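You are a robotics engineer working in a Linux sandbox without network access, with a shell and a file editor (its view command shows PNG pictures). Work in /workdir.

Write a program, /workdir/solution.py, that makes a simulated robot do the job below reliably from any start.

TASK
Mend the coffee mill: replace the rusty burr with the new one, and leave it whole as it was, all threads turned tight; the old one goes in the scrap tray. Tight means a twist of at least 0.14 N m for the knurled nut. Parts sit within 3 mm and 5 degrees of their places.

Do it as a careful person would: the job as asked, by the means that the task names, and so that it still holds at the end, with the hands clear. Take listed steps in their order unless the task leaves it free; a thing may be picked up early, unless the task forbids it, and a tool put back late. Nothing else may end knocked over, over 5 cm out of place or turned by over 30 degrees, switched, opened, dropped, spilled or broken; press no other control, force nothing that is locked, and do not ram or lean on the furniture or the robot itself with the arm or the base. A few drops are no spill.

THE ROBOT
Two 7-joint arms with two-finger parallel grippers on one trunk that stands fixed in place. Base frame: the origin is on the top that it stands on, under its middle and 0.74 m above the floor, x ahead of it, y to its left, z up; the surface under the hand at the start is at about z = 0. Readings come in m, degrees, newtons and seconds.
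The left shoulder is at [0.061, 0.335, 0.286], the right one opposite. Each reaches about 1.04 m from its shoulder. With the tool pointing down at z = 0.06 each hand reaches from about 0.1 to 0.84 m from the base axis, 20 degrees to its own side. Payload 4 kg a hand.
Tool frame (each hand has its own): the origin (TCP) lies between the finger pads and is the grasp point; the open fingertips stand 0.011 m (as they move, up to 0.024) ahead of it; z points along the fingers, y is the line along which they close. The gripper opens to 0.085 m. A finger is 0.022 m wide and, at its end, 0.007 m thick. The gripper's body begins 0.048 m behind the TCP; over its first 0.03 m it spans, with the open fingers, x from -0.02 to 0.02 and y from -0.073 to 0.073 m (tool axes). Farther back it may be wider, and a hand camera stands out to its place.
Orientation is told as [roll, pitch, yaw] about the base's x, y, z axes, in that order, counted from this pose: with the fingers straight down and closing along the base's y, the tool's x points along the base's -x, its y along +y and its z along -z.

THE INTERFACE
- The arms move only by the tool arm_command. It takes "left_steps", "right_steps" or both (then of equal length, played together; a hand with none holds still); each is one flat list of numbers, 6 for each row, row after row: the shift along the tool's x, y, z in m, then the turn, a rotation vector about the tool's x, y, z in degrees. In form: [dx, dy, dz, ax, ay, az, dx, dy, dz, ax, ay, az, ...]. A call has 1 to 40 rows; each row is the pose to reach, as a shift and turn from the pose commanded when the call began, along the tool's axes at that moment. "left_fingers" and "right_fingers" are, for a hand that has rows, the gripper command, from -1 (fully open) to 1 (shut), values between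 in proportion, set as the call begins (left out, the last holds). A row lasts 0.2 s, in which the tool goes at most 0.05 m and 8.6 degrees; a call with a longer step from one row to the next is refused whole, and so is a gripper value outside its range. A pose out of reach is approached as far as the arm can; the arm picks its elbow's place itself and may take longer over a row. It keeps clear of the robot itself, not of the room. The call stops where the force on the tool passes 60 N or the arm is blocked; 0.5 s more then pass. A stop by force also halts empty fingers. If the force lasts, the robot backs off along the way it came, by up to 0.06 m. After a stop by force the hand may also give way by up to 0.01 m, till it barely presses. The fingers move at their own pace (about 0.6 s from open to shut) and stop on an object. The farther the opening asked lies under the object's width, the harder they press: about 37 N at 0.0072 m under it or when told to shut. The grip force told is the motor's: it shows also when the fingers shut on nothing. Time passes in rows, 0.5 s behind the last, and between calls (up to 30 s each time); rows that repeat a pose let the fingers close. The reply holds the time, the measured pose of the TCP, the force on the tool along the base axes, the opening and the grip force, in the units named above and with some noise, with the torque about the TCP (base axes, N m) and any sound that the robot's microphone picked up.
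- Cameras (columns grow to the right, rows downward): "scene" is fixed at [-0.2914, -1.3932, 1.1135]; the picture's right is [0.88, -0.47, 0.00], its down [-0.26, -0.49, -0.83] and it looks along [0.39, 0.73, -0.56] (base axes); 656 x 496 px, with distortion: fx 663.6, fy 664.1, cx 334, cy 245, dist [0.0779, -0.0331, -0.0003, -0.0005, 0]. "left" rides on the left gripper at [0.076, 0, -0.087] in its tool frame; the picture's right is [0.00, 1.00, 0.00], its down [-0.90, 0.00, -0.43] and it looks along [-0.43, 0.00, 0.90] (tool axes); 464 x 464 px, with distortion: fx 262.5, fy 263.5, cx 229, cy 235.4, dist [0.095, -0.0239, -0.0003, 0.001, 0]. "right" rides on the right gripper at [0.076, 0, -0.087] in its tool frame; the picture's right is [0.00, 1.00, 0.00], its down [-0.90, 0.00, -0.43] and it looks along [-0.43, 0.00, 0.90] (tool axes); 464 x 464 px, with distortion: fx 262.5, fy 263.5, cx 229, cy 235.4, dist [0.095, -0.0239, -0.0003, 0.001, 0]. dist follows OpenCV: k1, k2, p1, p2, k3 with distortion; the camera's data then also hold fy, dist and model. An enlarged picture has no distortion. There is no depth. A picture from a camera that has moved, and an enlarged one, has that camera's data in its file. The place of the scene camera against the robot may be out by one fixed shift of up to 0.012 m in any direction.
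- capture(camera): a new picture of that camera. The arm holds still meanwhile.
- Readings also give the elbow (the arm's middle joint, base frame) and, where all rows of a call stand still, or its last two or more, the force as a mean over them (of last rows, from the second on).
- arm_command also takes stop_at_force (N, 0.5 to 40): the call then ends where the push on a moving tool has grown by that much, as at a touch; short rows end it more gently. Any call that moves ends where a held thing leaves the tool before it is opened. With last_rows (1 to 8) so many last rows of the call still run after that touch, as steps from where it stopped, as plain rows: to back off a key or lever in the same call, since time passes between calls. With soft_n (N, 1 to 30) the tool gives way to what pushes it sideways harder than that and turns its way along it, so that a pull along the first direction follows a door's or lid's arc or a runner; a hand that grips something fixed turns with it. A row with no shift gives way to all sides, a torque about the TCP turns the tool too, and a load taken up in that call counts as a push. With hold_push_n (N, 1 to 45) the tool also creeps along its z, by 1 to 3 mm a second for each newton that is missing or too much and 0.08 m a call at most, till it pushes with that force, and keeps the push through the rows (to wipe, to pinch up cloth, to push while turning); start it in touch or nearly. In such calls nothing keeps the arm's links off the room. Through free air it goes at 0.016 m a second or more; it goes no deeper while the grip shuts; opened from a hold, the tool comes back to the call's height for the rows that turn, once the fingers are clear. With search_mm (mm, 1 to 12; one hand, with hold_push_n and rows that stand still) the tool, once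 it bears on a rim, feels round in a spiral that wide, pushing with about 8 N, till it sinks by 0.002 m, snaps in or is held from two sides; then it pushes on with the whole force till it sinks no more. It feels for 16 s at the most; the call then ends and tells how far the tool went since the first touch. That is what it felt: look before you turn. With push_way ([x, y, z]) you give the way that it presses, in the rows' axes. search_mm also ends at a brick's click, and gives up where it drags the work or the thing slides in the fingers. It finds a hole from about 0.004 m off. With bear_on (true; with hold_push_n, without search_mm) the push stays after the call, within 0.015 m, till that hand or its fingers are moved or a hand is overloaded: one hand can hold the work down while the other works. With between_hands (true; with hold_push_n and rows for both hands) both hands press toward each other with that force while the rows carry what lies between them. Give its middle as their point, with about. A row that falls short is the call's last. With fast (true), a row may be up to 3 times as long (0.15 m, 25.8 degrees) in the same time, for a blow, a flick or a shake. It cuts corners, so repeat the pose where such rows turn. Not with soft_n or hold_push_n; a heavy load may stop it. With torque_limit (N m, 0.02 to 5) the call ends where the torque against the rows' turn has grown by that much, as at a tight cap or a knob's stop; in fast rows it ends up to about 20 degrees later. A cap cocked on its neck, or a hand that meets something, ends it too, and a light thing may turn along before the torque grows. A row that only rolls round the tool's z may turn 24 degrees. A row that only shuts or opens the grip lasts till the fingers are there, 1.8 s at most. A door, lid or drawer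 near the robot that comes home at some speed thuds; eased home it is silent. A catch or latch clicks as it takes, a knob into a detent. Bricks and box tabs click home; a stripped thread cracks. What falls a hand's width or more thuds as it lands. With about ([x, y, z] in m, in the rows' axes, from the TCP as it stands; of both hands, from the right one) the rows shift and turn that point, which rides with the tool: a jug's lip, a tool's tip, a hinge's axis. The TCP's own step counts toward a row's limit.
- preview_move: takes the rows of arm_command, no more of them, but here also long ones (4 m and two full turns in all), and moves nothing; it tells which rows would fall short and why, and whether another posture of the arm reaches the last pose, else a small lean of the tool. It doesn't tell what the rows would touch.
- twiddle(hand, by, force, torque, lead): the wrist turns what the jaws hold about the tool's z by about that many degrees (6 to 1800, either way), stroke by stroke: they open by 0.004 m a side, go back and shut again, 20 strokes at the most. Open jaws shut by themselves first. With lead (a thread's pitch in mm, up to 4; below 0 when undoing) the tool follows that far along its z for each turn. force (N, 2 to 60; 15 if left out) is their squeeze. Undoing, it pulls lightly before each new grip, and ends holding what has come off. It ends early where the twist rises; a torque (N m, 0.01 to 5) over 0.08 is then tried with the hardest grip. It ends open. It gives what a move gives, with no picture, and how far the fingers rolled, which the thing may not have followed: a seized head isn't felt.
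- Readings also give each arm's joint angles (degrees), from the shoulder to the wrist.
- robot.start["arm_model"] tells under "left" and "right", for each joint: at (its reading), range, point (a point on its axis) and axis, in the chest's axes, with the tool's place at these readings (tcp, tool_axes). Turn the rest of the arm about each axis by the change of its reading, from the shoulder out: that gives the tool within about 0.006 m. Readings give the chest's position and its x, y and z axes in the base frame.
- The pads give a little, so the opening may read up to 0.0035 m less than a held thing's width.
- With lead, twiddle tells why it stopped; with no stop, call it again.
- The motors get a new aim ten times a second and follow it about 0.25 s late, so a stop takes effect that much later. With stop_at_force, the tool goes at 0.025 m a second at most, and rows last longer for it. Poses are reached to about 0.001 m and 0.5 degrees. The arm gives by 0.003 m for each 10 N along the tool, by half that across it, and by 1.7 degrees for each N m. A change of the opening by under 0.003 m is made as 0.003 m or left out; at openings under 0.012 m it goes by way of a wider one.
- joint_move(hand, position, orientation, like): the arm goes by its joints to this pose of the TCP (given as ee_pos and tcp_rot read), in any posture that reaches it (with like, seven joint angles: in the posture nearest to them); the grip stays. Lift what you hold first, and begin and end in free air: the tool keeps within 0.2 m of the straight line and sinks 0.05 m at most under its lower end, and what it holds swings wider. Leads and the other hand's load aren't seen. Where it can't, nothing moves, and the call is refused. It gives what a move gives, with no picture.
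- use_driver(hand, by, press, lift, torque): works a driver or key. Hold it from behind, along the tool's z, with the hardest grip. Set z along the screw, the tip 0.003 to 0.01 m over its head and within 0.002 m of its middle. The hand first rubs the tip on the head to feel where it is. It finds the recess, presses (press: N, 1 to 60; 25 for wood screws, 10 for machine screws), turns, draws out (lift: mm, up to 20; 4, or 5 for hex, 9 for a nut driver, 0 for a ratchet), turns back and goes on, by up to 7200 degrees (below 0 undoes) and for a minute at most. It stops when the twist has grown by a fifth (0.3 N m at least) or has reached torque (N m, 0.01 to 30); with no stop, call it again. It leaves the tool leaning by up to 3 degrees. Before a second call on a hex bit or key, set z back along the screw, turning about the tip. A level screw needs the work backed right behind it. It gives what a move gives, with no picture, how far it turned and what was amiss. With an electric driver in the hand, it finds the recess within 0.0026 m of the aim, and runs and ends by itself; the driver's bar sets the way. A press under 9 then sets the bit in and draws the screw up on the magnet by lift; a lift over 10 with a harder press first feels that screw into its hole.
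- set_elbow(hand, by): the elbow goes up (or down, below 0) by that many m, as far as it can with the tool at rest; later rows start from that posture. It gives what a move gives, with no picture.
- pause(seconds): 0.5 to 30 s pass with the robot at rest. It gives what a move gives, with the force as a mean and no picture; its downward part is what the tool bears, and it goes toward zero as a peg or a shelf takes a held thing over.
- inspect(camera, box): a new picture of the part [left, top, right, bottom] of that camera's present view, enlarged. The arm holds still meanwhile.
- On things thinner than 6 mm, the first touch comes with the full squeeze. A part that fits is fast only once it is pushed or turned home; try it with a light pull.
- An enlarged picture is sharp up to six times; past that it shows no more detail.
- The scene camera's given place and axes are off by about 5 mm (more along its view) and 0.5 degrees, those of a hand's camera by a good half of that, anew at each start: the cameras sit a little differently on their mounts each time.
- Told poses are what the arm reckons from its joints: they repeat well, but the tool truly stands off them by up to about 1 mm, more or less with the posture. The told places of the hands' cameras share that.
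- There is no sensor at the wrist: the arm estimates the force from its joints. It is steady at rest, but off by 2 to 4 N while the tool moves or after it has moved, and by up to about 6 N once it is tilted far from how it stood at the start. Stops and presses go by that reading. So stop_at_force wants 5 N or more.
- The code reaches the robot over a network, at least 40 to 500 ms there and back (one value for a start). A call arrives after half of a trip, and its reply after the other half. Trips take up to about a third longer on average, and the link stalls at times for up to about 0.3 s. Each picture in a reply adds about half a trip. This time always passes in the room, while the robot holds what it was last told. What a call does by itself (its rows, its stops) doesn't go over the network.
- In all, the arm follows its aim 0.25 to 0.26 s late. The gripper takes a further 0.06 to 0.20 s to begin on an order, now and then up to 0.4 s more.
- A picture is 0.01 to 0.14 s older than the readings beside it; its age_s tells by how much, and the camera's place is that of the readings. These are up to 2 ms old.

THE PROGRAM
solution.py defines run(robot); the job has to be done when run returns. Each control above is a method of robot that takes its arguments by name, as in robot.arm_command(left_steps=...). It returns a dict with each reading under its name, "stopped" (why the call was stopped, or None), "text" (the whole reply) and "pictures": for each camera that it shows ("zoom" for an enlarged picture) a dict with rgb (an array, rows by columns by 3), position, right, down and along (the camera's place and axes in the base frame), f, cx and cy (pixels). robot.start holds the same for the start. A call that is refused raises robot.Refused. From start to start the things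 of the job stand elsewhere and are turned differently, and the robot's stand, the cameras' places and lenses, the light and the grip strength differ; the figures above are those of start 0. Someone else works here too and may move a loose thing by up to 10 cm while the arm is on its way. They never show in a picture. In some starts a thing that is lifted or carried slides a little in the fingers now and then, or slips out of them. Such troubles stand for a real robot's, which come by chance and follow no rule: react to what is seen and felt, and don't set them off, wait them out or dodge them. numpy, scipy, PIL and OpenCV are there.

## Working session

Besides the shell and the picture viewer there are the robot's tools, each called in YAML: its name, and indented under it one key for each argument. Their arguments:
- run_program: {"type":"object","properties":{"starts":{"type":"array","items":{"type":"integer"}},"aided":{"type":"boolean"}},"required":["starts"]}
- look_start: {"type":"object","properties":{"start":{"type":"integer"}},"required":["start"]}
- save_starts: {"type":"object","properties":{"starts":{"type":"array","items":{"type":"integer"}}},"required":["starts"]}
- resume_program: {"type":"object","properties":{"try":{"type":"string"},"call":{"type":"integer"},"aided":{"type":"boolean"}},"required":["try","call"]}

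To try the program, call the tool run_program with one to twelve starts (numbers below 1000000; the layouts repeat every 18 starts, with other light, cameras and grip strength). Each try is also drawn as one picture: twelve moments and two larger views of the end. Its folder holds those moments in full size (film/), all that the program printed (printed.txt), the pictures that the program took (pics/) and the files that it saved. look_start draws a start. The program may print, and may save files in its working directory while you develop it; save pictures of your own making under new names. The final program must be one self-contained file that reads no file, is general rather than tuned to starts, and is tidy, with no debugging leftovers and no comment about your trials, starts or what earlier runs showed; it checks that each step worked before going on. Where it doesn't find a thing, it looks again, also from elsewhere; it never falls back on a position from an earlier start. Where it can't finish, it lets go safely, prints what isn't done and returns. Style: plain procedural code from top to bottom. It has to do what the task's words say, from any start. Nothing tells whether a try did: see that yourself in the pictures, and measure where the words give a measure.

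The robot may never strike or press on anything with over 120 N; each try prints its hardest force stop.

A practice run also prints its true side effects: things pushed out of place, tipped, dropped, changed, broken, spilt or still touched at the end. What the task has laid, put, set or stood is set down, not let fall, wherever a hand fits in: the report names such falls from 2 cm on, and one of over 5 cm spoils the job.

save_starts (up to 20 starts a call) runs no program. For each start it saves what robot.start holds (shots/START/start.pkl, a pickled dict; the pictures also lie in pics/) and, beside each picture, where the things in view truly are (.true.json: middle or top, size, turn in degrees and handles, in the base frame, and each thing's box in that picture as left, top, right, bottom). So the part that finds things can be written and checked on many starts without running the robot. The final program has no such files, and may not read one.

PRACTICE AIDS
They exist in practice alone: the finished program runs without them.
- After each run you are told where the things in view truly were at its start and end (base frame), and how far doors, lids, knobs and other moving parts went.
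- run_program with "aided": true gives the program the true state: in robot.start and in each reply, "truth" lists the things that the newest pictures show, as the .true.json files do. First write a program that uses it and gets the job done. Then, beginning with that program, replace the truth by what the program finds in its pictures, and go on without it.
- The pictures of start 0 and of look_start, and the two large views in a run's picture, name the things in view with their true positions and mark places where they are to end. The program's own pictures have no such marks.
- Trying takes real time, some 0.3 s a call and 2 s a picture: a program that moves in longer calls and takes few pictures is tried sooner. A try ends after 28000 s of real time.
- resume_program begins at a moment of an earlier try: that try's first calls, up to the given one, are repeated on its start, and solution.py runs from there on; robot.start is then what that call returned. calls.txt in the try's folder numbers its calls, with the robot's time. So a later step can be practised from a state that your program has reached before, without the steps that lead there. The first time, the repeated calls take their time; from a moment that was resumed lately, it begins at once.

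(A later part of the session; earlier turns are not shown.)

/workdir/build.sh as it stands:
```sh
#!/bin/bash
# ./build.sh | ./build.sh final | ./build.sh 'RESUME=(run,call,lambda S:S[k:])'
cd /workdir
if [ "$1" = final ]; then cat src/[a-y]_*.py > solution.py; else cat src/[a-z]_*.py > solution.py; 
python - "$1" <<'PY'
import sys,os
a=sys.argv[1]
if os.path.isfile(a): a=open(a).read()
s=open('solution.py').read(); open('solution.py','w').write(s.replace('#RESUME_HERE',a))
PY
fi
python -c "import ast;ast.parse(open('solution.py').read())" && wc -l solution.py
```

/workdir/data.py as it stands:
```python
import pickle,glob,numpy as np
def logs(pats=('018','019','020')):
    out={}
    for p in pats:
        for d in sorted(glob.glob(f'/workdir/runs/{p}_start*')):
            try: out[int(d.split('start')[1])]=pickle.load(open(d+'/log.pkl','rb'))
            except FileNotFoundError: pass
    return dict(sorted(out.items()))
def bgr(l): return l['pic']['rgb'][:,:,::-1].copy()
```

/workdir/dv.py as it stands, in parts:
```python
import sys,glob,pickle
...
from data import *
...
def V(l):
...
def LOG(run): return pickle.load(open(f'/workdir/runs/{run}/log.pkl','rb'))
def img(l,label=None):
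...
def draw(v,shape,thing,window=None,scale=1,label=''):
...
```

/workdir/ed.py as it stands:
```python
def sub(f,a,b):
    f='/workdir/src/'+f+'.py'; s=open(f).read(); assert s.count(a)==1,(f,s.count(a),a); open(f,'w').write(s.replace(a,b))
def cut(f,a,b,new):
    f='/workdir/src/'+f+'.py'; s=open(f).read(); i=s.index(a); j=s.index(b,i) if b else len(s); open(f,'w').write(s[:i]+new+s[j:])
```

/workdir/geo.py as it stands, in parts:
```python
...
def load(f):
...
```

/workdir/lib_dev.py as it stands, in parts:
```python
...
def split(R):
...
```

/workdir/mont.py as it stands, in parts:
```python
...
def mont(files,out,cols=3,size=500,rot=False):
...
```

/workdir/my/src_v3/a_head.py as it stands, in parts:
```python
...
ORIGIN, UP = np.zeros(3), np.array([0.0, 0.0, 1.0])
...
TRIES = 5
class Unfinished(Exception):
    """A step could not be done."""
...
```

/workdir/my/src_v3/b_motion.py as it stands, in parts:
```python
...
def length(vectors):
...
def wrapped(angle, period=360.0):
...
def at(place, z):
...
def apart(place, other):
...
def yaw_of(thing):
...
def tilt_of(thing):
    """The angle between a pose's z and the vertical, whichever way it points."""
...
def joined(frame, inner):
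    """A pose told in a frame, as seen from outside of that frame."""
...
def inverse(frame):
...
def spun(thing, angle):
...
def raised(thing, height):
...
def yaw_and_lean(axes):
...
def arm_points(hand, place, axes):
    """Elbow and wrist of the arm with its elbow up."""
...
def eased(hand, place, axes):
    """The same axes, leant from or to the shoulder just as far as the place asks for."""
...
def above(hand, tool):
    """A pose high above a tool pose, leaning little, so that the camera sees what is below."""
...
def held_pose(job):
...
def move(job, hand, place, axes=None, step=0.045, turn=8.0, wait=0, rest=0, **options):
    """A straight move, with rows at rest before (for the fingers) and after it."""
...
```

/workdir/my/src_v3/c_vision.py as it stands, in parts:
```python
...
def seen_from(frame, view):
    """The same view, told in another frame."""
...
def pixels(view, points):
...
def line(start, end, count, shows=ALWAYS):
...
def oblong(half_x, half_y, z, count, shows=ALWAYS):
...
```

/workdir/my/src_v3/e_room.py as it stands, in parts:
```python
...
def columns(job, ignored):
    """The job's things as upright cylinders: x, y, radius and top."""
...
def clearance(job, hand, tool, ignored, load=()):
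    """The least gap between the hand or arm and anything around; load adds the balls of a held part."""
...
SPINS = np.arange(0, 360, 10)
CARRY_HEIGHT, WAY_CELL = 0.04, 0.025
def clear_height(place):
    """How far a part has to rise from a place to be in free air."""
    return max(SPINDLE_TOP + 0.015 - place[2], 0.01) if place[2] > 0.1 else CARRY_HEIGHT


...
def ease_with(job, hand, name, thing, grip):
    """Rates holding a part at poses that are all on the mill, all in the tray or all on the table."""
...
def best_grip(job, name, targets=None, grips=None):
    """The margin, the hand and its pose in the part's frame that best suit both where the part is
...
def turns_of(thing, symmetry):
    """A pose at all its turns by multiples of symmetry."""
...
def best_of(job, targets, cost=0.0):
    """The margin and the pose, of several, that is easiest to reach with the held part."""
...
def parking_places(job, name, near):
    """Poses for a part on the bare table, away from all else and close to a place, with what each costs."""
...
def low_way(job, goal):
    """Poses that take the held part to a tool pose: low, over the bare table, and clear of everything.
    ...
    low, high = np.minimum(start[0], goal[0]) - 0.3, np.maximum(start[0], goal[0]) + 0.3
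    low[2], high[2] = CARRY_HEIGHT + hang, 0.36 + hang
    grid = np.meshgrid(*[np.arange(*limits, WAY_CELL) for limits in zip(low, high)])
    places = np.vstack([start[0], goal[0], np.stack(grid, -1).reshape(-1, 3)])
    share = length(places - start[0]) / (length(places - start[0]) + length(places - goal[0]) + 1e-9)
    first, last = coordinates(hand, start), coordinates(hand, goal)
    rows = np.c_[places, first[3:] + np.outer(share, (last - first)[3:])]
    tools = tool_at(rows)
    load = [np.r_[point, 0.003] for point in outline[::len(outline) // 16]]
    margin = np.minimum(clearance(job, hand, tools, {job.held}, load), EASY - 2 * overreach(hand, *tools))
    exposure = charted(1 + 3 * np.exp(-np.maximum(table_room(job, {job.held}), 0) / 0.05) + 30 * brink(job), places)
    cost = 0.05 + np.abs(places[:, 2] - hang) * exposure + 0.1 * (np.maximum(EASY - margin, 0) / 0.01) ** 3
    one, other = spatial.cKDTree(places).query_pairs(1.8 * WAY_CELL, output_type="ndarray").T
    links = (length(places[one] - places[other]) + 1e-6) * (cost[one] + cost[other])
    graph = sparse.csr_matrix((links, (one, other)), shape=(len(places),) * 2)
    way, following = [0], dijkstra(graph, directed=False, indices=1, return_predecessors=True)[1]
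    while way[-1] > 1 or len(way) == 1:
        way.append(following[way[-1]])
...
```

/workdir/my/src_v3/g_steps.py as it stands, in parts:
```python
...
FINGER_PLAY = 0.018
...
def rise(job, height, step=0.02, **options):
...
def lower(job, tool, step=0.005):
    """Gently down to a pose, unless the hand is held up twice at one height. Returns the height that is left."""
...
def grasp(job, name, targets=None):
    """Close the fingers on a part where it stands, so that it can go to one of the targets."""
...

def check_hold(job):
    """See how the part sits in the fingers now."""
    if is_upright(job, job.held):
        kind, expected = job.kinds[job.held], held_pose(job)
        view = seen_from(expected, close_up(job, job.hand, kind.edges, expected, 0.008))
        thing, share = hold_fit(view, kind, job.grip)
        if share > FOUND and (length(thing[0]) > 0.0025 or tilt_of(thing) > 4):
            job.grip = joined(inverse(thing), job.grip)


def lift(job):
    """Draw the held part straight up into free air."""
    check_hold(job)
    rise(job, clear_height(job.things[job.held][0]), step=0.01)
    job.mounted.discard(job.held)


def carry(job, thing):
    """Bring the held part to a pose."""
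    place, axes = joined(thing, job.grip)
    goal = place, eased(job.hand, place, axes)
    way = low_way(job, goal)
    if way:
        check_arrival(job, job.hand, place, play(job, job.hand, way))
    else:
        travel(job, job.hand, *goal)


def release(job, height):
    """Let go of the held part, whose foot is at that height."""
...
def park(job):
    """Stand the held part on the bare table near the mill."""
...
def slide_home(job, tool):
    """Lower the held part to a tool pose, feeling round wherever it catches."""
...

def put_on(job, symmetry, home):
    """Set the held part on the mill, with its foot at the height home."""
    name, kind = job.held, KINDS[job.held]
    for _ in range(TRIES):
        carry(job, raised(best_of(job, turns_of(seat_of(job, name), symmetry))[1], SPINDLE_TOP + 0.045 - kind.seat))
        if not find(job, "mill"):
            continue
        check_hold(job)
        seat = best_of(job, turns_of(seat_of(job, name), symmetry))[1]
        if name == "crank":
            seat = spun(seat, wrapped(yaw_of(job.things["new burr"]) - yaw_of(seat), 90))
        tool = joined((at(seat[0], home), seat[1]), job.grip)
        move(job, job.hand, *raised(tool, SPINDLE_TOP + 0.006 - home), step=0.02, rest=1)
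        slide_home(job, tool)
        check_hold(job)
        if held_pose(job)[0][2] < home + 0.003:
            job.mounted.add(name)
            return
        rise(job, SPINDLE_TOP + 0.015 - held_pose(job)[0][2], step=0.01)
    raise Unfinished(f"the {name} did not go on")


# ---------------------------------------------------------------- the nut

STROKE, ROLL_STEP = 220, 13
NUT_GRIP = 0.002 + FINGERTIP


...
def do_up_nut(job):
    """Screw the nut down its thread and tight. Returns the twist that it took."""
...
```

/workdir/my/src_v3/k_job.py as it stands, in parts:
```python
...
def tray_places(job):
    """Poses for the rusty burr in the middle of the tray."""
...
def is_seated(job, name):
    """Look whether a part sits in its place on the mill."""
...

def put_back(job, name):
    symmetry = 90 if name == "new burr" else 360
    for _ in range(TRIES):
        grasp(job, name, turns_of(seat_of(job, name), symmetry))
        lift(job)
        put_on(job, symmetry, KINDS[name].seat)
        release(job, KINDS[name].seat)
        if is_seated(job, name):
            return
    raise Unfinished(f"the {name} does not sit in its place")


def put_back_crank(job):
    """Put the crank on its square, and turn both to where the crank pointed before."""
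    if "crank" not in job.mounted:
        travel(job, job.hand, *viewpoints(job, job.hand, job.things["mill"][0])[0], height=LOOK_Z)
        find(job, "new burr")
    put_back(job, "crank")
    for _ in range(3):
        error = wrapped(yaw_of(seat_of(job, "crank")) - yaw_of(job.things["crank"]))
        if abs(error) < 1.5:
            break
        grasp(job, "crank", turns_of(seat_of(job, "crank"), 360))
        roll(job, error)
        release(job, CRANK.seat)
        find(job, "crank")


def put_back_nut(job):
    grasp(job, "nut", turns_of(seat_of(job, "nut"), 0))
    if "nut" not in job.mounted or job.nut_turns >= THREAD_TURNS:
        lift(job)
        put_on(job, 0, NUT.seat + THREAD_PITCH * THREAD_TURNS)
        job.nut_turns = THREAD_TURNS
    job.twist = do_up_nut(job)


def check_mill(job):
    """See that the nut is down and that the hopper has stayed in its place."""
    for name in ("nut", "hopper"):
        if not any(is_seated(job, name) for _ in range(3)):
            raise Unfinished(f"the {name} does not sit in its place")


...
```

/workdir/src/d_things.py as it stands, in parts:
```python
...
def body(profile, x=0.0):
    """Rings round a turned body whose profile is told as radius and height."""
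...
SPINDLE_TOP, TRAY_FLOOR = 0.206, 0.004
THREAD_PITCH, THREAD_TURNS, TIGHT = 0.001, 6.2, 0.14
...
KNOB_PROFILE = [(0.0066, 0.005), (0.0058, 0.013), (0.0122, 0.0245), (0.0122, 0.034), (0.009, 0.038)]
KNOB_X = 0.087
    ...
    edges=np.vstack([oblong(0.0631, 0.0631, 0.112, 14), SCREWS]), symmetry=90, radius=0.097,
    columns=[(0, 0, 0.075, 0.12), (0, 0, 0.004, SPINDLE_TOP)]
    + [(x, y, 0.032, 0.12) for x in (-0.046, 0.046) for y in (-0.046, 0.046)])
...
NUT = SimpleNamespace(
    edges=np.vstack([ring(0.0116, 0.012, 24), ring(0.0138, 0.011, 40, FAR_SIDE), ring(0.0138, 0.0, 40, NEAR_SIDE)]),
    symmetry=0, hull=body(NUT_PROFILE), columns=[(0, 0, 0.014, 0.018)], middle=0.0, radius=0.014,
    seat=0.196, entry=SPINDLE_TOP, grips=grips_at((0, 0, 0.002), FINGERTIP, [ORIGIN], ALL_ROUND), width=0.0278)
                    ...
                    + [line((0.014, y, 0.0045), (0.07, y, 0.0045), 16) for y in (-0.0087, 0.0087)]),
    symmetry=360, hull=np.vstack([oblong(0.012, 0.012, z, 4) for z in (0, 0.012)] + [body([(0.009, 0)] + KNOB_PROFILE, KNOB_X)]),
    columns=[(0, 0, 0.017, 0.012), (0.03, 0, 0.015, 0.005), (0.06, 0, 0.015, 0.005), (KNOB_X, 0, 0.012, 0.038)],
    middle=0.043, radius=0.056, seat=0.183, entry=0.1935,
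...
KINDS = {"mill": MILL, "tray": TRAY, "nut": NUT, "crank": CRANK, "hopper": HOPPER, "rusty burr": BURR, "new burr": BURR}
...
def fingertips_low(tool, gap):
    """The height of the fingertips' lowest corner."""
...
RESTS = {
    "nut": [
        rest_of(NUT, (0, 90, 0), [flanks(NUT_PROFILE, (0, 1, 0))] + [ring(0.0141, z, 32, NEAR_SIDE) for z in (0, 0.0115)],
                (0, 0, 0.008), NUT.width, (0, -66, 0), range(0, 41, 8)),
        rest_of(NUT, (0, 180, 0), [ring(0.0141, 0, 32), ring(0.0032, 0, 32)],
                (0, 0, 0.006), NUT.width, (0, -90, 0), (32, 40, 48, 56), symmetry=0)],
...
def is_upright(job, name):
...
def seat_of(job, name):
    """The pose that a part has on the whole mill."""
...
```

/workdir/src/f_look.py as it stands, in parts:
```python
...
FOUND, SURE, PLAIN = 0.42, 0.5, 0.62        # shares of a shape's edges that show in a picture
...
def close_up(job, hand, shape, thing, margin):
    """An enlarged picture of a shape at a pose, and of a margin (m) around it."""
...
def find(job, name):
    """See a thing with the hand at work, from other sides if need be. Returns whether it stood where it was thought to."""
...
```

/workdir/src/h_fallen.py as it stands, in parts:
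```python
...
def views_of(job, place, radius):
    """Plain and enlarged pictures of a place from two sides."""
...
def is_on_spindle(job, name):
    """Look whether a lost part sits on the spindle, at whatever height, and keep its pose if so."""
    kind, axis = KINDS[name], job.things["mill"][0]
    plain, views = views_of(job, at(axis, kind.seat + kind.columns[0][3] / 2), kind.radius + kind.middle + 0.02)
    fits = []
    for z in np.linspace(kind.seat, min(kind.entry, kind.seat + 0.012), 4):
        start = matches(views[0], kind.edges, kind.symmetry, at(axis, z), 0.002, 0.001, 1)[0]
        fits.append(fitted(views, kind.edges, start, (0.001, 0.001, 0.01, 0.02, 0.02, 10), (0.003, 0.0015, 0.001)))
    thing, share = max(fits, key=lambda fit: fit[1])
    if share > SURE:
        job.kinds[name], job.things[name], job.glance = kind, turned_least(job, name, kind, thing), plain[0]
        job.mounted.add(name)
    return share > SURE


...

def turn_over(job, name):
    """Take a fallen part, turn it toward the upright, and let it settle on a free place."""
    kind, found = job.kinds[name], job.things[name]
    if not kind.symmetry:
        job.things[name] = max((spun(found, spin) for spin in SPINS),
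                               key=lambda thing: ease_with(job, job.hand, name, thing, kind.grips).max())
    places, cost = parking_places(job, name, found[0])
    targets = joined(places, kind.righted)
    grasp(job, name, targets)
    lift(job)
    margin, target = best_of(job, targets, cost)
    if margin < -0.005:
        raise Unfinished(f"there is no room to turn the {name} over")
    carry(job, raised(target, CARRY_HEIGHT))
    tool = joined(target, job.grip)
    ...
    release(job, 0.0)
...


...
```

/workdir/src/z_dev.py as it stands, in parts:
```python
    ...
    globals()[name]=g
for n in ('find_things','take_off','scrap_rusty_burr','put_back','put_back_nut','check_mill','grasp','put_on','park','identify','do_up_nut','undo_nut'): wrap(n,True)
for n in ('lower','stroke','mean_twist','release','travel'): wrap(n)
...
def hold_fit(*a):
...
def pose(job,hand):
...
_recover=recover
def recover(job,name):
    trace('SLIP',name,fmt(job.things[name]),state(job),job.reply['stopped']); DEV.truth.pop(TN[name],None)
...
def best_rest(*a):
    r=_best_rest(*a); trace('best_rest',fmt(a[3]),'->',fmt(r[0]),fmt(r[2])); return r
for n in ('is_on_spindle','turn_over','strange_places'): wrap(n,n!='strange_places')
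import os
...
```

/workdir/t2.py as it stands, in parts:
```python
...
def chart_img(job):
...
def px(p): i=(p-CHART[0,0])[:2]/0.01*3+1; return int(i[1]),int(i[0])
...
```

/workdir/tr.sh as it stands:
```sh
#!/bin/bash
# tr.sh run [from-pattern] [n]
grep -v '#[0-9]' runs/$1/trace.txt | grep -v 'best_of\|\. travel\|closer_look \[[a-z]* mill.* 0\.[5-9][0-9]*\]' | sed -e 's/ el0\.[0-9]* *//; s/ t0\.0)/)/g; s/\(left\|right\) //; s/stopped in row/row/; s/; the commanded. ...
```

```bash
cd /workdir && cat t11.py; grep -n '^\(19[5-9]\|20[0-9]\)' runs/031_start15/calls.txt | cut -c1-260; ls runs/031_start15 runs/031_start15/film
```

```text
from t2 import *
run,call=sys.argv[1:3]
job=SimpleNamespace(**pickle.load(open(f'runs/{run}/state_{call}.pkl','rb'))); job.kinds=dict(KINDS)
l=[l for l in LOG(run) if l['held']=='rusty burr'][0]
job.things=l['things']; job.grip=l['grip']; job.held='rusty burr'; job.hand=l['hand']; job.mounted.discard('rusty burr')
job.tool=raised(l['pose'],clear_height(job.things['rusty burr'][0]))
th=raised(best_of(job,tray_places(job))[1],CARRY_HEIGHT); place,axes=joined(th,job.grip); w=low_way(job,(place,eased(job.hand,place,axes)))
im=chart_img(job); im=cv2.resize(im,None,fx=2,fy=2,interpolation=0); P=lambda p:tuple(2*v for v in px(p))
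for i,t in enumerate(w):
    e,wr=arm_points(job.hand,*t); cv2.circle(im,P(t[0]),3,(0,0,255),-1); cv2.circle(im,P(wr),2,(0,255,255),-1); cv2.circle(im,P(e),2,(255,0,255),-1)
    y,ln=yaw_and_lean(t[1]); print(i,np.round(t[0],3),round(y),round(length(ln)),np.round(wr,2),round(float(clearance(job,job.hand,t,{job.held})),3)) if i%2==0 else 0
for x,y,r,_ in columns(job,()): cv2.circle(im,P(np.array([x,y,0])),int(r*600),(255,255,255),1)
c=np.array([0.579,-0.168,0]); cv2.line(im,P(c+0.18*heading(-95.)),P(c-0.18*heading(-95.)),(0,255,0),1)
cv2.imwrite('my/a.png',im[::-1,::-1][100:750,150:800])
195:195 386.8 s arm_command
196:196 387.1 s inspect
197:197 387.9 s inspect
198:198 389.2 s arm_command
199:199 392.6 s arm_command
200:200 394.0 s arm_command
201:201 394.4 s inspect
202:202 398.0 s arm_command
203:203 404.9 s arm_command
204:204 405.2 s inspect
205:205 405.9 s inspect
206:206 408.3 s arm_command
207:207 410.4 s arm_command
208:208 412.3 s arm_command
209:209 414.8 s arm_command
runs/031_start15:
calls.txt
film
film.png
log.pkl
pics
printed.txt
solution.py
state_0.pkl
state_109.pkl
state_135.pkl
state_163.pkl
state_178.pkl
state_237.pkl
state_246.pkl
state_270.pkl
state_300.pkl
state_361.pkl
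state_374.pkl
state_42.pkl
state_499.pkl
state_507.pkl
trace.txt

runs/031_start15/film:
00_0s.png
01_35s.png
02_88s.png
03_113s.png
04_148s.png
05_221s.png
06_278s.png
07_387s.png
08_485s.png
09_601s.png
10_827s.png
11_912s.png
```

```bash
cd /workdir && cat t2.py | head -40; cat > t14.py <<'E'
from t2 import *
run,call,n=sys.argv[1:4]
job=SimpleNamespace(**pickle.load(open(f'runs/{run}/state_{call}.pkl','rb'))); job.kinds=dict(KINDS)
L=LOG(run); l=L[int(n)]
job.things=l['things']; job.grip=l['grip']; job.held=l['held']; job.hand=l['hand']; job.mounted.discard(job.held)
job.tool=raised(l['pose'],clear_height(job.things[job.held][0]))
th=raised(best_of(job,tray_places(job))[1],CARRY_HEIGHT); place,axes=joined(th,job.grip); w=low_way(job,(place,eased(job.hand,place,axes)))
im=chart_img(job); im=cv2.resize(im,None,fx=2,fy=2,interpolation=0); P=lambda p:tuple(2*v for v in px(p))
for i,t in enumerate(w):
    e,wr=arm_points(job.hand,*t); cv2.circle(im,P(t[0]),3,(0,0,255),-1); cv2.circle(im,P(wr),2,(0,255,255),-1); cv2.circle(im,P(e),2,(255,0,255),-1)
    y,ln=yaw_and_lean(t[1]); h=joined(t,inverse(job.grip)); print(i,np.round(t[0],3),round(y),round(length(ln)),np.round(h[0],3),round(float(apart(h[0],job.things['hopper'][0])),3),round(float(clearance(job,job.hand,t,{job.held})),3))
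for x,y,r,_ in columns(job,()): cv2.circle(im,P(np.array([x,y,0])),int(r*600),(255,255,255),1)
a=im[::-1,::-1][100:750,150:800]
mont.mont([a,img(L[int(n)+1]),img(L[int(n)+2])],'my/a.png',3,500)
E
python t14.py 031_start15 178 75
```

```text
from dv import *
import time,os
def jobs():
    if os.path.exists('my/jobs.pkl'): return pickle.load(open('my/jobs.pkl','rb'))
    L=logs(); J={}
    for s in L:
        T=L[s]['T']
        job=SimpleNamespace(things={},mounted={"nut","crank","hopper","rusty burr"},hand=None,gaps=None,held=None,crank_turn=0)
        job.overviews=[V(l) for l in L[s]['log'] if l['tag'] in ('survey','mill','burr','tray')]
        for k,t in (('mill',T['coffee mill']),('tray',T['handmill scrap']),('new burr',T['new burr'])):
            job.things[k]=upright(at(t.get('centre',t.get('top')),0),t['yaw'])
        chart_room(job); job.things.update({n:seat_of(job,n) for n in job.mounted}); job.overviews=[]; job.gaps=job.gaps.astype(np.float32); J[s]=job
    pickle.dump(J,open('my/jobs.pkl','wb')); return J
import dv; dv.pose=lambda job,hand: job.tool
def chart_img(job):
    H=(job.gaps==0).sum(-1); im=cv2.applyColorMap((H*15).astype(np.uint8),cv2.COLORMAP_BONE); im[H==0]=(40,70,40); return cv2.resize(im,None,fx=3,fy=3,interpolation=0)
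def px(p): i=(p-CHART[0,0])[:2]/0.01*3+1; return int(i[1]),int(i[0])
if __name__=='__main__':
  ims=[]
  for s,job in jobs().items():
    job.kinds=dict(KINDS); out=[]; t0=time.time(); im=chart_img(job)
    def take(n,tg=None):
        m,h,g=best_grip(job,n,tg); job.hand=h; job.grip=g; job.held=n; job.tool=raised(joined(job.things[n],g),clear_height(job.things[n][0])); job.mounted.discard(n)
        return f"{n[:3]} {h[0]}{tilt_of(g):.0f} {m*1e3:.0f}"
    def go(th,z,draw=True):
        place,axes=joined((at(th[0],z),th[1]),job.grip); w=low_way(job,(place,eased(job.hand,place,axes)))
        if not w: return 'NOWAY'
        hs=[joined(t,inverse(job.grip))[0] for t in w]
        if draw:
            for p in hs: cv2.circle(im,px(p),2,cv2.applyColorMap(np.array([[min(p[2]/0.3,1)*255]],np.uint8),cv2.COLORMAP_JET)[0,0].tolist(),-1)
        return f"n{len(w)}"
    try:
        for n in ('nut','crank','hopper'):
            o=take(n); m,pk=best_of(job,*parking_places(job,n,job.things['mill'][0])); out.append(o+f" {m*1e3:.0f} "+go(pk,0.15)); job.things[n]=pk
        o=take('rusty burr',tray_places(job)); m,tg=best_of(job,tray_places(job)); out.append(o+' '+go(tg,0.11)); job.things['rusty burr']=tg
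        for x,y,r,_ in columns(job,()): cv2.circle(im,px(np.array([x,y,0])),int(r*300),(255,255,255),1)
        for n,sym in (('new burr',90),('hopper',360),('crank',360),('nut',0)):
            tg=turns_of(seat_of(job,n),sym); o=take(n,tg); m,th=best_of(job,tg); out.append(o+' '+go(th,0.251,n=='new burr')); job.things[n]=th; job.mounted.add(n)
    except Unfinished as e: out.append(repr(e))
    ims.append(np.ascontiguousarray(im[::-1,::-1][70:400,70:420]))
0 [0.172 0.021 0.276] -125 24 [0.172 0.021 0.211] 0.314 0.032
1 [0.192 0.045 0.255] -125 24 [0.192 0.046 0.19 ] 0.288 0.042
2 [0.216 0.07  0.23 ] -126 24 [0.216 0.071 0.165] 0.259 0.053
3 [0.241 0.095 0.205] -126 24 [0.241 0.096 0.14 ] 0.23 0.049
4 [0.261 0.12  0.18 ] -126 24 [0.261 0.121 0.115] 0.209 0.044
5 [0.272 0.145 0.155] -126 24 [0.272 0.146 0.09 ] 0.2 0.038
6 [0.292 0.17  0.13 ] -127 24 [0.292 0.171 0.065] 0.185 0.034
7 [0.317 0.195 0.111] -127 24 [0.316 0.195 0.046] 0.171 0.032
8 [0.341 0.215 0.105] -127 24 [0.341 0.215 0.04 ] 0.16 0.031
9 [0.366 0.22  0.105] -127 24 [0.366 0.22  0.04 ] 0.144 0.031
10 [0.391 0.22  0.105] -127 24 [0.391 0.221 0.04 ] 0.127 0.031
11 [0.416 0.22  0.105] -127 24 [0.416 0.221 0.04 ] 0.114 0.031
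12 [0.441 0.22  0.105] -127 24 [0.441 0.22  0.04 ] 0.104 0.031
13 [0.466 0.22  0.105] -127 24 [0.466 0.22  0.04 ] 0.1 0.027
14 [0.491 0.22  0.105] -128 24 [0.491 0.22  0.04 ] 0.102 0.024
15 [0.516 0.215 0.111] -128 24 [0.516 0.215 0.046] 0.105 0.023
16 [0.536 0.195 0.13 ] -128 24 [0.536 0.195 0.065] 0.1 0.026
17 [0.547 0.17  0.144] -128 24 [0.547 0.17  0.079] 0.091 0.026
18 [0.567 0.145 0.135] -128 24 [0.567 0.145 0.07 ] 0.1 0.016
19 [0.592 0.12  0.13 ] -128 24 [0.591 0.12  0.065] 0.121 0.021
20 [0.616 0.095 0.125] -128 24 [0.616 0.095 0.06 ] 0.148 0.023
21 [0.642 0.07  0.111] -129 24 [0.641 0.07  0.046] 0.178 0.029
22 [0.666 0.045 0.111] -129 24 [0.666 0.045 0.046] 0.21 0.028
23 [0.691 0.02  0.125] -129 24 [0.691 0.02  0.06 ] 0.243 0.028
24 [ 0.716 -0.004  0.13 ] -129 24 [ 0.716 -0.004  0.065] 0.276 0.027
25 [ 0.741 -0.024  0.13 ] -130 24 [ 0.741 -0.024  0.065] 0.307 0.026
26 [ 0.766 -0.029  0.126] -130 24 [ 0.766 -0.029  0.061] 0.331 0.024
27 [ 0.789 -0.03   0.109] -130 24 [ 0.789 -0.03   0.044] 0.352 0.022
```

```bash
cd /workdir && python - <<'E'
from ed import *
sub('d_things','(0, 0, 0.004, SPINDLE_TOP)]','(0, 0, 0.015, SPINDLE_TOP)]')
sub('d_things','''    symmetry=360, hull=np.vstack([oblong(0.012, 0.012, z, 4) for z in (0, 0.012)] + [body([(0.009, 0)] + KNOB_PROFILE, KNOB_X)]),
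''','''    symmetry=360, hull=np.vstack([oblong(0.012, 0.012, z, 4) for z in (0, 0.012)] + [line((0.01, 0, 0), (0.08, 0, 0), 5)]
                                 + [body([(0.009, 0)] + KNOB_PROFILE, KNOB_X)]),
''')
sub('e_room','return max(SPINDLE_TOP + 0.015 - place[2], 0.01) if','return max(SPINDLE_TOP + 0.025 - place[2], 0.0) if')
sub('e_room','''    load = [np.r_[point, 0.003] for point in outline[::len(outline) // 16]]
''','''    load = [np.r_[point, 0.003] for point in outline[np.unique(np.round(outline / 0.02), True, axis=0)[1]]]
''')
cut('g_steps','def check_hold(','def carry(','''def check_hold(job):
    """See how the part sits in the fingers now. Returns whether it is still held about as it was taken."""
    if not is_upright(job, job.held):
        return True
    kind, expected = job.kinds[job.held], held_pose(job)
    view = seen_from(expected, close_up(job, job.hand, kind.edges, expected, 0.008))
    thing, share = hold_fit(view, kind, job.grip)
    if share > FOUND and (length(thing[0]) > 0.0025 or tilt_of(thing) > 4):
        job.grip = joined(inverse(thing), job.grip)
    return share > FOUND


def lift(job):
    """Draw the held part straight up into free air, and farther if it has slid down in the fingers."""
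    place = job.things[job.held][0]
    rise(job, clear_height(place), step=0.01)
    job.mounted.discard(job.held)
    sag = 0.02 if not check_hold(job) else place[2] + clear_height(place) - held_pose(job)[0][2]
    if sag > 0.003:
        rise(job, sag)


''')
cut('g_steps','def put_on(','# ---------------------------------------------------------------- the nut','''def put_on(job, symmetry, home):
    """Set the held part on the mill, with its foot at the height home. Returns whether that worked;
    a part that is held askew or does not go on is stood on the table, to be taken anew."""
    name, kind, misses = job.held, KINDS[job.held], 0
    for _ in range(TRIES):
        carry(job, raised(best_of(job, turns_of(seat_of(job, name), symmetry))[1], SPINDLE_TOP + 0.045 - kind.seat))
        if not find(job, "mill"):
            continue
        if misses > 1 or not (check_hold(job) or check_hold(job)):
            break
        seat = best_of(job, turns_of(seat_of(job, name), symmetry))[1]
        if name == "crank":
            seat = spun(seat, wrapped(yaw_of(job.things["new burr"]) - yaw_of(seat), 90))
        tool = joined((at(seat[0], home), seat[1]), job.grip)
        move(job, job.hand, *raised(tool, SPINDLE_TOP + 0.006 - home), step=0.02, rest=1)
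        slide_home(job, tool)
        check_hold(job)
        if held_pose(job)[0][2] < home + 0.003:
            job.mounted.add(name)
            return True
        rise(job, clear_height(held_pose(job)[0]), step=0.01)
        misses += 1
    park(job)
    return False


''')
cut('k_job','def put_back(','def put_back_crank','''def put_back(job, name):
    symmetry = 90 if name == "new burr" else 360
    for _ in range(TRIES):
        grasp(job, name, turns_of(seat_of(job, name), symmetry))
        lift(job)
        if put_on(job, symmetry, KINDS[name].seat):
            release(job, KINDS[name].seat)
            if is_seated(job, name):
                return
    raise Unfinished(f"the {name} does not sit in its place")


''')
cut('k_job','def put_back_nut(','def check_mill','''def put_back_nut(job):
    for _ in range(TRIES):
        grasp(job, "nut", turns_of(seat_of(job, "nut"), 0))
        if "nut" not in job.mounted or job.nut_turns >= THREAD_TURNS:
            lift(job)
            if not put_on(job, 0, NUT.seat + THREAD_PITCH * THREAD_TURNS):
                continue
        job.twist = do_up_nut(job)
        return
    raise Unfinished("the nut does not go on")


''')
sub('h_fallen','''    kind, axis = KINDS[name], job.things["mill"][0]
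    plain, views = views_of(job, at(axis, kind.seat + kind.columns[0][3] / 2), kind.radius + kind.middle + 0.02)
    fits = []
''','''    kind, fits = KINDS[name], []
    middle = at(job.things["mill"][0], kind.seat + kind.columns[0][3] / 2)
    plain, views = views_of(job, middle, kind.radius + kind.middle + 0.02)
    find(job, "mill")
    axis = job.things["mill"][0]
''')
cut('h_fallen','def turn_over(','def recover(','''def lay_handy(job, name):
    """Take a fallen part out of a tight corner, and lay it down as it lay where there is room to turn it over."""
    kind = job.kinds[name]
    grasp(job, name)
    lift(job)
    places, cost = parking_places(job, name, job.things[name][0])
    room = np.min([ease_with(job, job.hand, name, (ends[0][:, None], ends[1][:, None]), kind.grips)
                   for ends in (places, joined(places, kind.righted))], 0).max(-1)
    margin, target = best_of(job, places, cost - 2 * room)
    if margin < -0.005:
        raise Unfinished(f"there is no room to turn the {name} over")
    carry(job, raised(target, CARRY_HEIGHT))
    lower(job, joined(target, job.grip))


def turn_over(job, name):
    """Take a fallen part, turn it toward the upright, and let it settle on a free place."""
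    kind, found = job.kinds[name], job.things[name]
    if not kind.symmetry:
        job.things[name] = max((spun(found, spin) for spin in SPINS),
                               key=lambda thing: ease_with(job, job.hand, name, thing, kind.grips).max())
    places, cost = parking_places(job, name, found[0])
    targets = joined(places, kind.righted)
    if best_grip(job, name, targets)[0] < 0:
        lay_handy(job, name)
    else:
        grasp(job, name, targets)
        lift(job)
        target = best_of(job, targets, cost)[1]
        carry(job, raised(target, CARRY_HEIGHT))
        tool = joined(target, job.grip)
        lower(job, raised(tool, max(0.002 - fingertips_low(tool, kind.width + FINGER_PLAY), 0)))
    release(job, 0.0)
    move(job, job.hand, *above(job.hand, pose(job, job.hand)))


''')
sub('z_dev',"for n in ('is_on_spindle','turn_over',","for n in ('is_on_spindle','turn_over','lay_handy',")
E
grep -n "nut_turns" src/*.py | cut -c1-150; grep STATE runs/031_start8/trace.txt; cat my/exp1.py
```

```text
src/g_steps.py:192:    axis = at(job.things["mill"][0], NUT.seat + THREAD_PITCH * np.clip(job.nut_turns, 0, THREAD_TURNS) + NUT_GRIP)
src/g_steps.py:203:    job.nut_turns += (wrist_turn(job.hand, *pose(job, job.hand)) - before) / 360
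src/g_steps.py:222:        while job.nut_turns < THREAD_TURNS + spare:
src/g_steps.py:237:    job.held, job.nut_turns = None, min(job.nut_turns, THREAD_TURNS)
src/g_steps.py:239:        if job.nut_turns > THREAD_TURNS - 1.5:
src/g_steps.py:242:            stopped = stroke(job, -STROKE, **({"torque_limit": 0.2} if job.nut_turns < 1.5 else {}))
src/g_steps.py:243:        if (stopped or job.nut_turns < 0) and mean_twist(job) > TIGHT:
src/g_steps.py:246:                job.nut_turns, job.things["nut"] = 0.0, seat_of(job, "nut")
src/k_job.py:72:        if "nut" not in job.mounted or job.nut_turns >= THREAD_TURNS:
src/k_job.py:102:                          kinds=dict(KINDS), mounted={"nut", "crank", "hopper", "rusty burr"}, nut_turns=0.0,
src/z_dev.py:109:        job=SimpleNamespace(**pickle.load(open(f'/workdir/{RESUME[0]}/state_{RESUME[1]}.pkl','rb')),robot=robot,reply=robot.start,ove
STATE 0 ('find_things', ())
STATE 94 ('take_off', ('nut',))
STATE 162 ('take_off', ('crank',))
STATE 185 ('take_off', ('hopper',))
STATE 201 recover
STATE 238 ('scrap_rusty_burr', ())
STATE 260 ('put_back', ('new burr',))
STATE 274 recover
def show(job,name,z,lean):
    grasp(job,name); lift(job)
    h=job.hand
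    spots=CHART[::3,::3].reshape(-1,3); room=table_room(job,{name})[::3,::3].ravel()
    ok=(room>0.08)&(brink(job)[::3,::3].ravel()<0.2); spots=spots[ok]
    best=(-1,)
    for yaw in range(0,360,15):
        ax=tool_axes(yaw,lean*heading(yaw+90)); T=(spots+z*UP,np.tile(ax,(len(spots),1,1)))
        e=ease(job,h,T,0.15,{name})-1e-4*abs(wrist_turn(h,*T)-180)+0.05*np.minimum(room[ok],0.15); i=e.argmax()
        if e[i]>best[0]: best=(e[i],T[0][i],ax,yaw)
    _,spot,ax,yaw=best; trace('SPOT',best[0],spot,yaw)
    travel(job,h,at(spot,0.36),eased(h,at(spot,0.36),tool_axes(yaw)))
    move(job,h,at(spot,0.25),ax); move(job,h,spot,ax)
    job.held=None; set_fingers(job,0.06); rise(job,0.15); move(job,h,at(spot,0.34),eased(h,at(spot,0.34),tool_axes(yaw)))
    snapshot(job,h); t=DEV.truth[TN[name]]; print(name,t['centre'],t['tilt'],t['yaw'],t['foot_top_z'])
    DEV.tag=('rest',name)
    for tool in viewpoints(job,h,np.array(t['centre']))[:3]:
        travel(job,h,*tool,height=LOOK_Z); snapshot(job,h); close_up(job,h,ring(0.03 if name=='nut' else 0.075,0,12),upright(t['centre'],0),0)
    job.things[name]=upright(at(t['centre'],0),0); job.kinds[name]=HOPPER
RESUME=('runs/022_start5',161,lambda S:[('a',show,'hopper',0.085,72),('b',show,'nut',0.055,80),('c',show,'new burr',0.06,75)])
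```

```bash
cd /workdir && python - <<'E'
from ed import *
sub('k_job','''                continue
        job.twist''','''                continue
            job.nut_turns = THREAD_TURNS
        job.twist''')
E
./build.sh 'RESUME=("runs/031_start8",274,lambda S:[("r",lambda j:recover(j,"new burr"))]+S[5:6])'
```

```text
1683 solution.py
```

resume_program:
  try: "runs/031_start8"
  call: 274
  aided: true

```text
start 8: the program ran to its end; ended at 757 s after 148 calls; force stops 0; side effects: none; picture: runs/032_start8/film.png
truly, at the start (base frame, m): coffee mill middle [0.183, -0.076, 0.103], turned -143.0 degrees; grounds drawer middle [0.172, -0.062, 0.044], turned -143.0 degrees; new burr middle [0.067, 0.101, 0.041], turned 81.0 degrees; copper hopper middle [0.183, -0.076, 0.144], turned -143.0 degrees; mill crank middle [0.147, -0.102, 0.201], turned -143.0 degrees; knurled nut middle [0.183, -0.076, 0.205], turned -143.0 degrees; rusty burr middle [0.183, -0.076, 0.154], turned -143.0 degrees; handmill scrap top [0.74, -0.08, 0.004], turned -10.0 degrees; leaflet middle [0.42, -0.152, 0.133], turned -82.0 degrees; stoneware weight middle [0.295, 0.303, 0.013], turned -90.0 degrees
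truly, at the end (base frame, m): coffee mill middle [0.183, -0.076, 0.103], turned -143.0 degrees; grounds drawer middle [0.172, -0.062, 0.044], turned -143.0 degrees; new burr middle [0.593, 0.04, 0.015], turned 41.0 degrees; copper hopper middle [0.329, 0.16, 0.031], turned -139.0 degrees; mill crank middle [0.229, -0.281, 0.019], turned -140.0 degrees; knurled nut middle [0.229, 0.098, 0.009], turned 133.0 degrees; rusty burr middle [0.739, -0.079, 0.045], turned -98.0 degrees
truly, parts that move: red mailer left lid wing turns from 90 (shut) to 0 (open) degrees: 0 at the start, 0 to 0 on the way, 0 at the end; red mailer left back ear turns from 90 (shut) to 0 (open) degrees: 0 at the start, 0 to 0 on the way, 0 at the end; red mailer back wall turns from 90 (shut) to 0 (open) degrees: -0 at the start, -0 to -0 on the way, -0 at the end; red mailer left wall top turns from 90 (shut) to 0 (open) degrees: 0 at the start, 0 to 0 on the way, 0 at the end; red mailer left inner wall turns from 90 (shut) to 0 (open) degrees: 0 at the start, 0 to 0 on the way, 0 at the end; red mailer left outer wall turns from 90 (shut) to 0 (open) degrees: -0 at the start, -0 to -0 on the way, -0 at the end; red mailer tuck flap turns from 90 (shut) to 0 (open) degrees: -0 at the start, -0 to -0 on the way, -0 at the end; red mailer lid turns from 90 (shut) to 0 (open) degrees: -0 at the start, -0 to -0 on the way, -0 at the end
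  from P(116.8,72.1,107.9 y3.9 t1.0) mill P(183.8,-76.2,0.0 y36.6 t0.0) t 431.2 since grip 431.2 call 274
  search new burr 0 P(117.6,33.1,0.0 y-60.4 t0.0)  | true 118,33 z[-0.023, 0.052] y21.0 t99
  search new burr 0 P(590.5,40.9,0.0 y-40.2 t0.0)  | true 593,40 z[-0.023, 0.052] y41.0 t99
Stopped: the new burr is nowhere to be seen. Not done: r; put on the new burr.
```

```bash
cd /workdir && ./tr.sh 032_start8 "turn_over" 60
```

```text
> turn_over [new burr]
  > lay_handy [new burr]
    > grasp [new burr]
      . closer_look [new burr P(117.6,33.1,0.0 y-60.4)] -> [P(116.7,34.4,0.0 y-60.0) 0.6307]   | true 118,33 z[-0.023, 0.052] y21.0 t99
      . lower [T(123.2,23.1,29.6 y-60 l0.0)] -> 0.0005  t=475.2 r T(123.6,23.7,30.1 y-60 l0.1) F[1.2, 0.3, -0.1] o0.0367 g0.1
    < grasp  -> None  t=476.4 r T(123.5,23.4,30.0 y-60 l0.1) F[1.2, 0.5, -0.1] o0.0187 g37.3
    . check_hold [] -> True   | true 118,33 z[-0.023, 0.052] y21.0 t99
    . carry [P(590.0,40.0,40.0 y-40.0)] -> None  t=484.5 r T(600.2,29.5,69.2 y-40 l0.1) F[0.5, 0.3, -3.7] o0.0187 g37.3
    . lower [T(600.0,31.6,29.6 y-40 l0.0)] -> 0.0003  t=486.7 r T(600.5,32.5,29.9 y-40 l0.0) F[-0.6, -0.7, -0.6] o0.0187 g37.6
  < lay_handy  -> None  t=486.7 r T(600.5,32.5,29.9 y-40 l0.0) F[-0.6, -0.7, -0.6] o0.0187 g37.6
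  . release [0.0000] -> None  t=489.1 r T(600.4,32.7,104.6 y-40 l0.0) F[0.9, 0.8, -0.3] o0.0371 g0.1
< turn_over  -> None  t=490.9 r T(599.5,32.2,340.5 y-40 l8.1) F[0.1, 0.2, -2.6] o0.0371 g0.0
best_rest [0.591, 0.041, 0.0] -> 0.4815 P(590.3,40.8,0.0 y-39.4)
. strange_places [new burr [ ]] -> [[0.11, 0.55, 0.0] [0.21, 0.45, 0.0] [0.25, 0.09, 0.0] [0.25, 0.37, 0.0] [0.28, 0.44, 0.0] [0.31, 0.36, 0.0] [0.32, 0.58, 0.0] [0.33, 0
best_rest [0.57, 0.06, 0.0] -> 0.4493 P(590.1,41.0,0.0 y-39.4)
. strange_places [new burr [   ]] -> [[-0.1, -0.26, 0.0] [0.09, 0.57, 0.0] [0.24, 0.08, 0.0] [0.25, 0.36, 0.0] [0.28, 0.27, 0.0] [0.28, 0.44, 0.0] [0.31, 0.36, 0.0] [0.32
best_rest [0.741, -0.08, 0.004] -> 0.2149 P(710.0,-119.9,4.0 y179.0)
. strange_places [new burr [     ]] -> [[-0.1, -0.26, 0.0] [0.09, 0.57, 0.0] [0.24, 0.08, 0.0] [0.25, 0.36, 0.0] [0.28, 0.27, 0.0] [0.28, 0.44, 0.0] [0.31, 0.36, 0.0] [0.
best_rest [0.24, 0.08, 0.0] -> 0.2270 P(232.0,99.0,0.0 y64.6)
. strange_places [new burr [       ]] -> [[-0.12, -0.35, 0.0] [-0.12, -0.16, 0.0] [-0.12, 0.09, 0.0] [-0.12, 0.19, 0.0] [-0.09, -0.45, 0.0] [0.02, 0.52, 0.0] [0.02, 0.53,
best_rest [0.3, -0.01, 0.0] -> 0.3818 P(318.7,2.9,0.0 y-88.7)
. strange_places [new burr [         ]] -> [[-0.39, 0.27, 0.0] [-0.12, -0.34, 0.0] [-0.12, -0.33, 0.0] [-0.12, -0.16, 0.0] [-0.12, 0.1, 0.0] [-0.12, 0.11, 0.0] [-0.12, 0.
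best_rest [0.33, -0.21, 0.0] -> 0.3162 P(350.2,-203.2,0.0 y96.7)
. strange_places [new burr [           ]] -> [[-0.39, 0.27, 0.0] [-0.12, -0.33, 0.0] [-0.12, -0.15, 0.0] [-0.12, 0.1, 0.0] [-0.12, 0.11, 0.0] [-0.12, 0.19, 0.0] [-0.12, 0
best_rest [0.53, 0.42, 0.0] -> 0.2467 P(535.6,429.9,0.0 y-0.7)
. strange_places [new burr [             ]] -> [[-0.39, 0.27, 0.0] [-0.12, -0.33, 0.0] [-0.12, -0.15, 0.0] [-0.12, 0.1, 0.0] [-0.12, 0.11, 0.0] [-0.12, 0.19, 0.0] [-0.12,
best_rest [0.49, 0.42, 0.0] -> 0.2207 P(513.2,425.2,0.0 y178.6)
. strange_places [new burr [               ]] -> [[-0.39, 0.27, 0.0] [-0.12, -0.33, 0.0] [-0.12, -0.15, 0.0] [-0.12, 0.1, 0.0] [-0.12, 0.11, 0.0] [-0.12, 0.19, 0.0] [-0.1
best_rest [0.34, -0.28, 0.0] -> 0.3273 P(377.7,-300.9,0.0 y64.5)
. strange_places [new burr [                 ]] -> [[-0.39, 0.27, 0.0] [-0.12, -0.33, 0.0] [-0.12, -0.15, 0.0] [-0.12, 0.1, 0.0] [-0.12, 0.11, 0.0] [-0.12, 0.19, 0.0] [-0
best_rest [0.31, 0.42, 0.0] -> 0.3418 P(310.2,381.7,0.0 y57.3)
. strange_places [new burr [                   ]] -> [[-0.39, 0.27, 0.0] [-0.12, -0.33, 0.0] [-0.12, -0.15, 0.0] [-0.12, 0.1, 0.0] [-0.12, 0.11, 0.0] [-0.12, 0.19, 0.0] [
best_rest [0.38, 0.46, 0.0] -> 0.3027 P(396.6,458.8,0.0 y-100.3)
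. strange_places [new burr [                     ]] -> [[-0.39, 0.27, 0.0] [-0.12, -0.33, 0.0] [-0.12, -0.15, 0.0] [-0.12, 0.1, 0.0] [-0.12, 0.11, 0.0] [-0.12, 0.19, 0.0]
best_rest [0.55, -0.49, 0.0] -> 0.1758 P(574.6,-508.0,0.0 y1.2)
. strange_places [new burr [                       ]] -> [[-0.39, 0.27, 0.0] [-0.12, -0.33, 0.0] [-0.12, -0.15, 0.0] [-0.12, 0.1, 0.0] [-0.12, 0.11, 0.0] [-0.12, 0.19, 0.
best_rest [1.1, -0.17, 0.0] -> 0.0529 P(1136.1,-166.2,0.0 y-86.3)
. strange_places [new burr [                         ]] -> [[-0.39, 0.27, 0.0] [-0.12, -0.33, 0.0] [-0.12, -0.15, 0.0] [-0.12, 0.1, 0.0] [-0.12, 0.11, 0.0] [-0.12, 0.19, 
best_rest [0.88, 0.5, 0.0] -> 0.1942 P(910.0,515.9,0.0 y-150.1)
. strange_places [new burr [                           ]] -> [[-0.39, 0.27, 0.0] [-0.12, -0.33, 0.0] [-0.12, -0.15, 0.0] [-0.12, 0.1, 0.0] [-0.12, 0.11, 0.0] [-0.12, 0.19
> is_on_spindle [new burr]
< is_on_spindle  -> False  t=746.6 l T(226.0,-63.8,339.3 y17 l0.2) F[-2.3, 1.6, -0.5] o0.085 g0.0
cpu 61.725662796
```

```bash
cd /workdir && cat > t7.py <<'E'
# best_rest on logged search pictures: t7.py run name first-index...
from dv import *
TN={'mill':'coffee mill','nut':'knurled nut','crank':'mill crank','hopper':'copper hopper','rusty burr':'rusty burr','new burr':'new burr','tray':'handmill scrap'}
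ims=[]
for spec in sys.argv[1:]:
    run,name,*idx=spec.split(':')
    L=[l for l in LOG(run) if l['tag'] in(('search',name),('rest',name)) and l['call']=='inspect']
    print([l['n'] for l in L][:12])
    for i in map(int,idx):
        vs=[V(l) for l in L[i:i+2]]; t=L[i]['truth'][TN[name]]; place=at(t['centre'],0)+[0.005,-0.005,0]
        s,k,th=best_rest(SimpleNamespace(things={}),name,vs,place)
        print(name,t['centre'],t['tilt'],round(s,2),np.round(th[0],3),round(yaw_of(th)),[x is k for x in [KINDS[name]]+RESTS[name]].index(True))
        for v in vs:
            im=draw(v,k.edges,th,scale=2); p=(pixels(v,th[0][None]+0.01*UP)[0]*2).astype(int); r=int(k.radius*1.3*v.focal[0]/length(v.position-th[0])*2)
            im=cv2.copyMakeBorder(im,r,r,r,r,0); ims.append(im[p[1]:p[1]+2*r,p[0]:p[0]+2*r])
mont.mont(ims,'my/a.png',4,330)
E
grep -n 'is_on_spindle\|best_rest\|#[0-9]* inspect' runs/032_start8/trace.txt | head -24 | cut -c1-60 | tr '\n' ' '; python t7.py "032_start8:new burr:0:2" "024_start5:new burr:0" "025_start2:rusty burr:0"
```

```text
4:> is_on_spindle [new burr] 7:    #1 inspect 10:    #3 inspect 11:    #4 inspect 13:< is_on_spindle  -> False  t=444.9 r T(143.0,-56.6,340.3  16:  #6 inspect 19:  #8 inspect 20:best_rest [0.117, 0.072, 0.0] -> 0.6065 P(117.6,33.1,0.0  26:        #10 inspect 38:  #12 inspect 41:  #14 inspect 42:best_rest [0.591, 0.041, 0.0] -> 0.4815 P(590.3,40.8,0.0  46:  #16 inspect 49:  #18 inspect 50:best_rest [0.57, 0.06, 0.0] -> 0.4493 P(590.1,41.0,0.0 y- 54:  #20 inspect 57:  #22 inspect 58:best_rest [0.741, -0.08, 0.004] -> 0.2149 P(710.0,-119.9, 62:  #24 inspect 65:  #26 inspect 66:best_rest [0.24, 0.08, 0.0] -> 0.2270 P(232.0,99.0,0.0 y6 70:  #28 inspect 73:  #30 inspect 74:best_rest [0.3, -0.01, 0.0] -> 0.3818 P(318.7,2.9,0.0 y-8 [1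, 3, 12, 14, 16, 18, 20, 22, 24, 26, 28, 30]
new burr [0.118, 0.033, 0.015] 99 0.11 [ 0.141 -0.016  0.   ] 122 1
new burr [0.593, 0.04, 0.015] 99 0.48 [0.59  0.041 0.   ] -39 1
[22, 24, 26]
new burr [1.022, 0.274, 0.014] 100 0.76 [1.024 0.273 0.   ] -178 1
[53, 55]
rusty burr [0.684, 0.053, 0.015] 99 0.55 [0.686 0.051 0.   ] 93 1Traceback (most recent call last):
  File "/workdir/t7.py", line 16, in <module>
    mont.mont(ims,'my/a.png',4,330)
    ~~~~~~~~~^^^^^^^^^^^^^^^^^^^^^^
  File "/workdir/mont.py", line 7, in mont
    s=size/max(i.shape[:2]); i=cv2.resize(i,None,fx=s,fy=s,interpolation=cv2.INTER_CUBIC if s>1 else cv2.INTER_AREA)
                               ~~~~~~~~~~^^^^^^^^^^^^^^^^^^^^^^^^^^^^^^^^^^^^^^^^^^^^^^^^^^^^^^^^^^^^^^^^^^^^^^^^^^^
cv2.error: OpenCV(4.12.0) /io/opencv/modules/imgproc/src/resize.cpp:4208: error: (-215:Assertion failed) !ssize.empty() in function 'resize'
```

```bash
cd /workdir && sed -i 's/ims.append(im\[p\[1\]:p\[1\]+2\*r,p\[0\]:p\[0\]+2\*r\])/c=im[max(p[1],0):p[1]+2*r,max(p[0],0):p[0]+2*r]; ims+=[c] if c.size else []/' t7.py && python t7.py "032_start8:new burr:2:4" "024_start5:new burr:0" "025_start2:rusty burr:0" >/dev/null
```

```text
(no output)
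```

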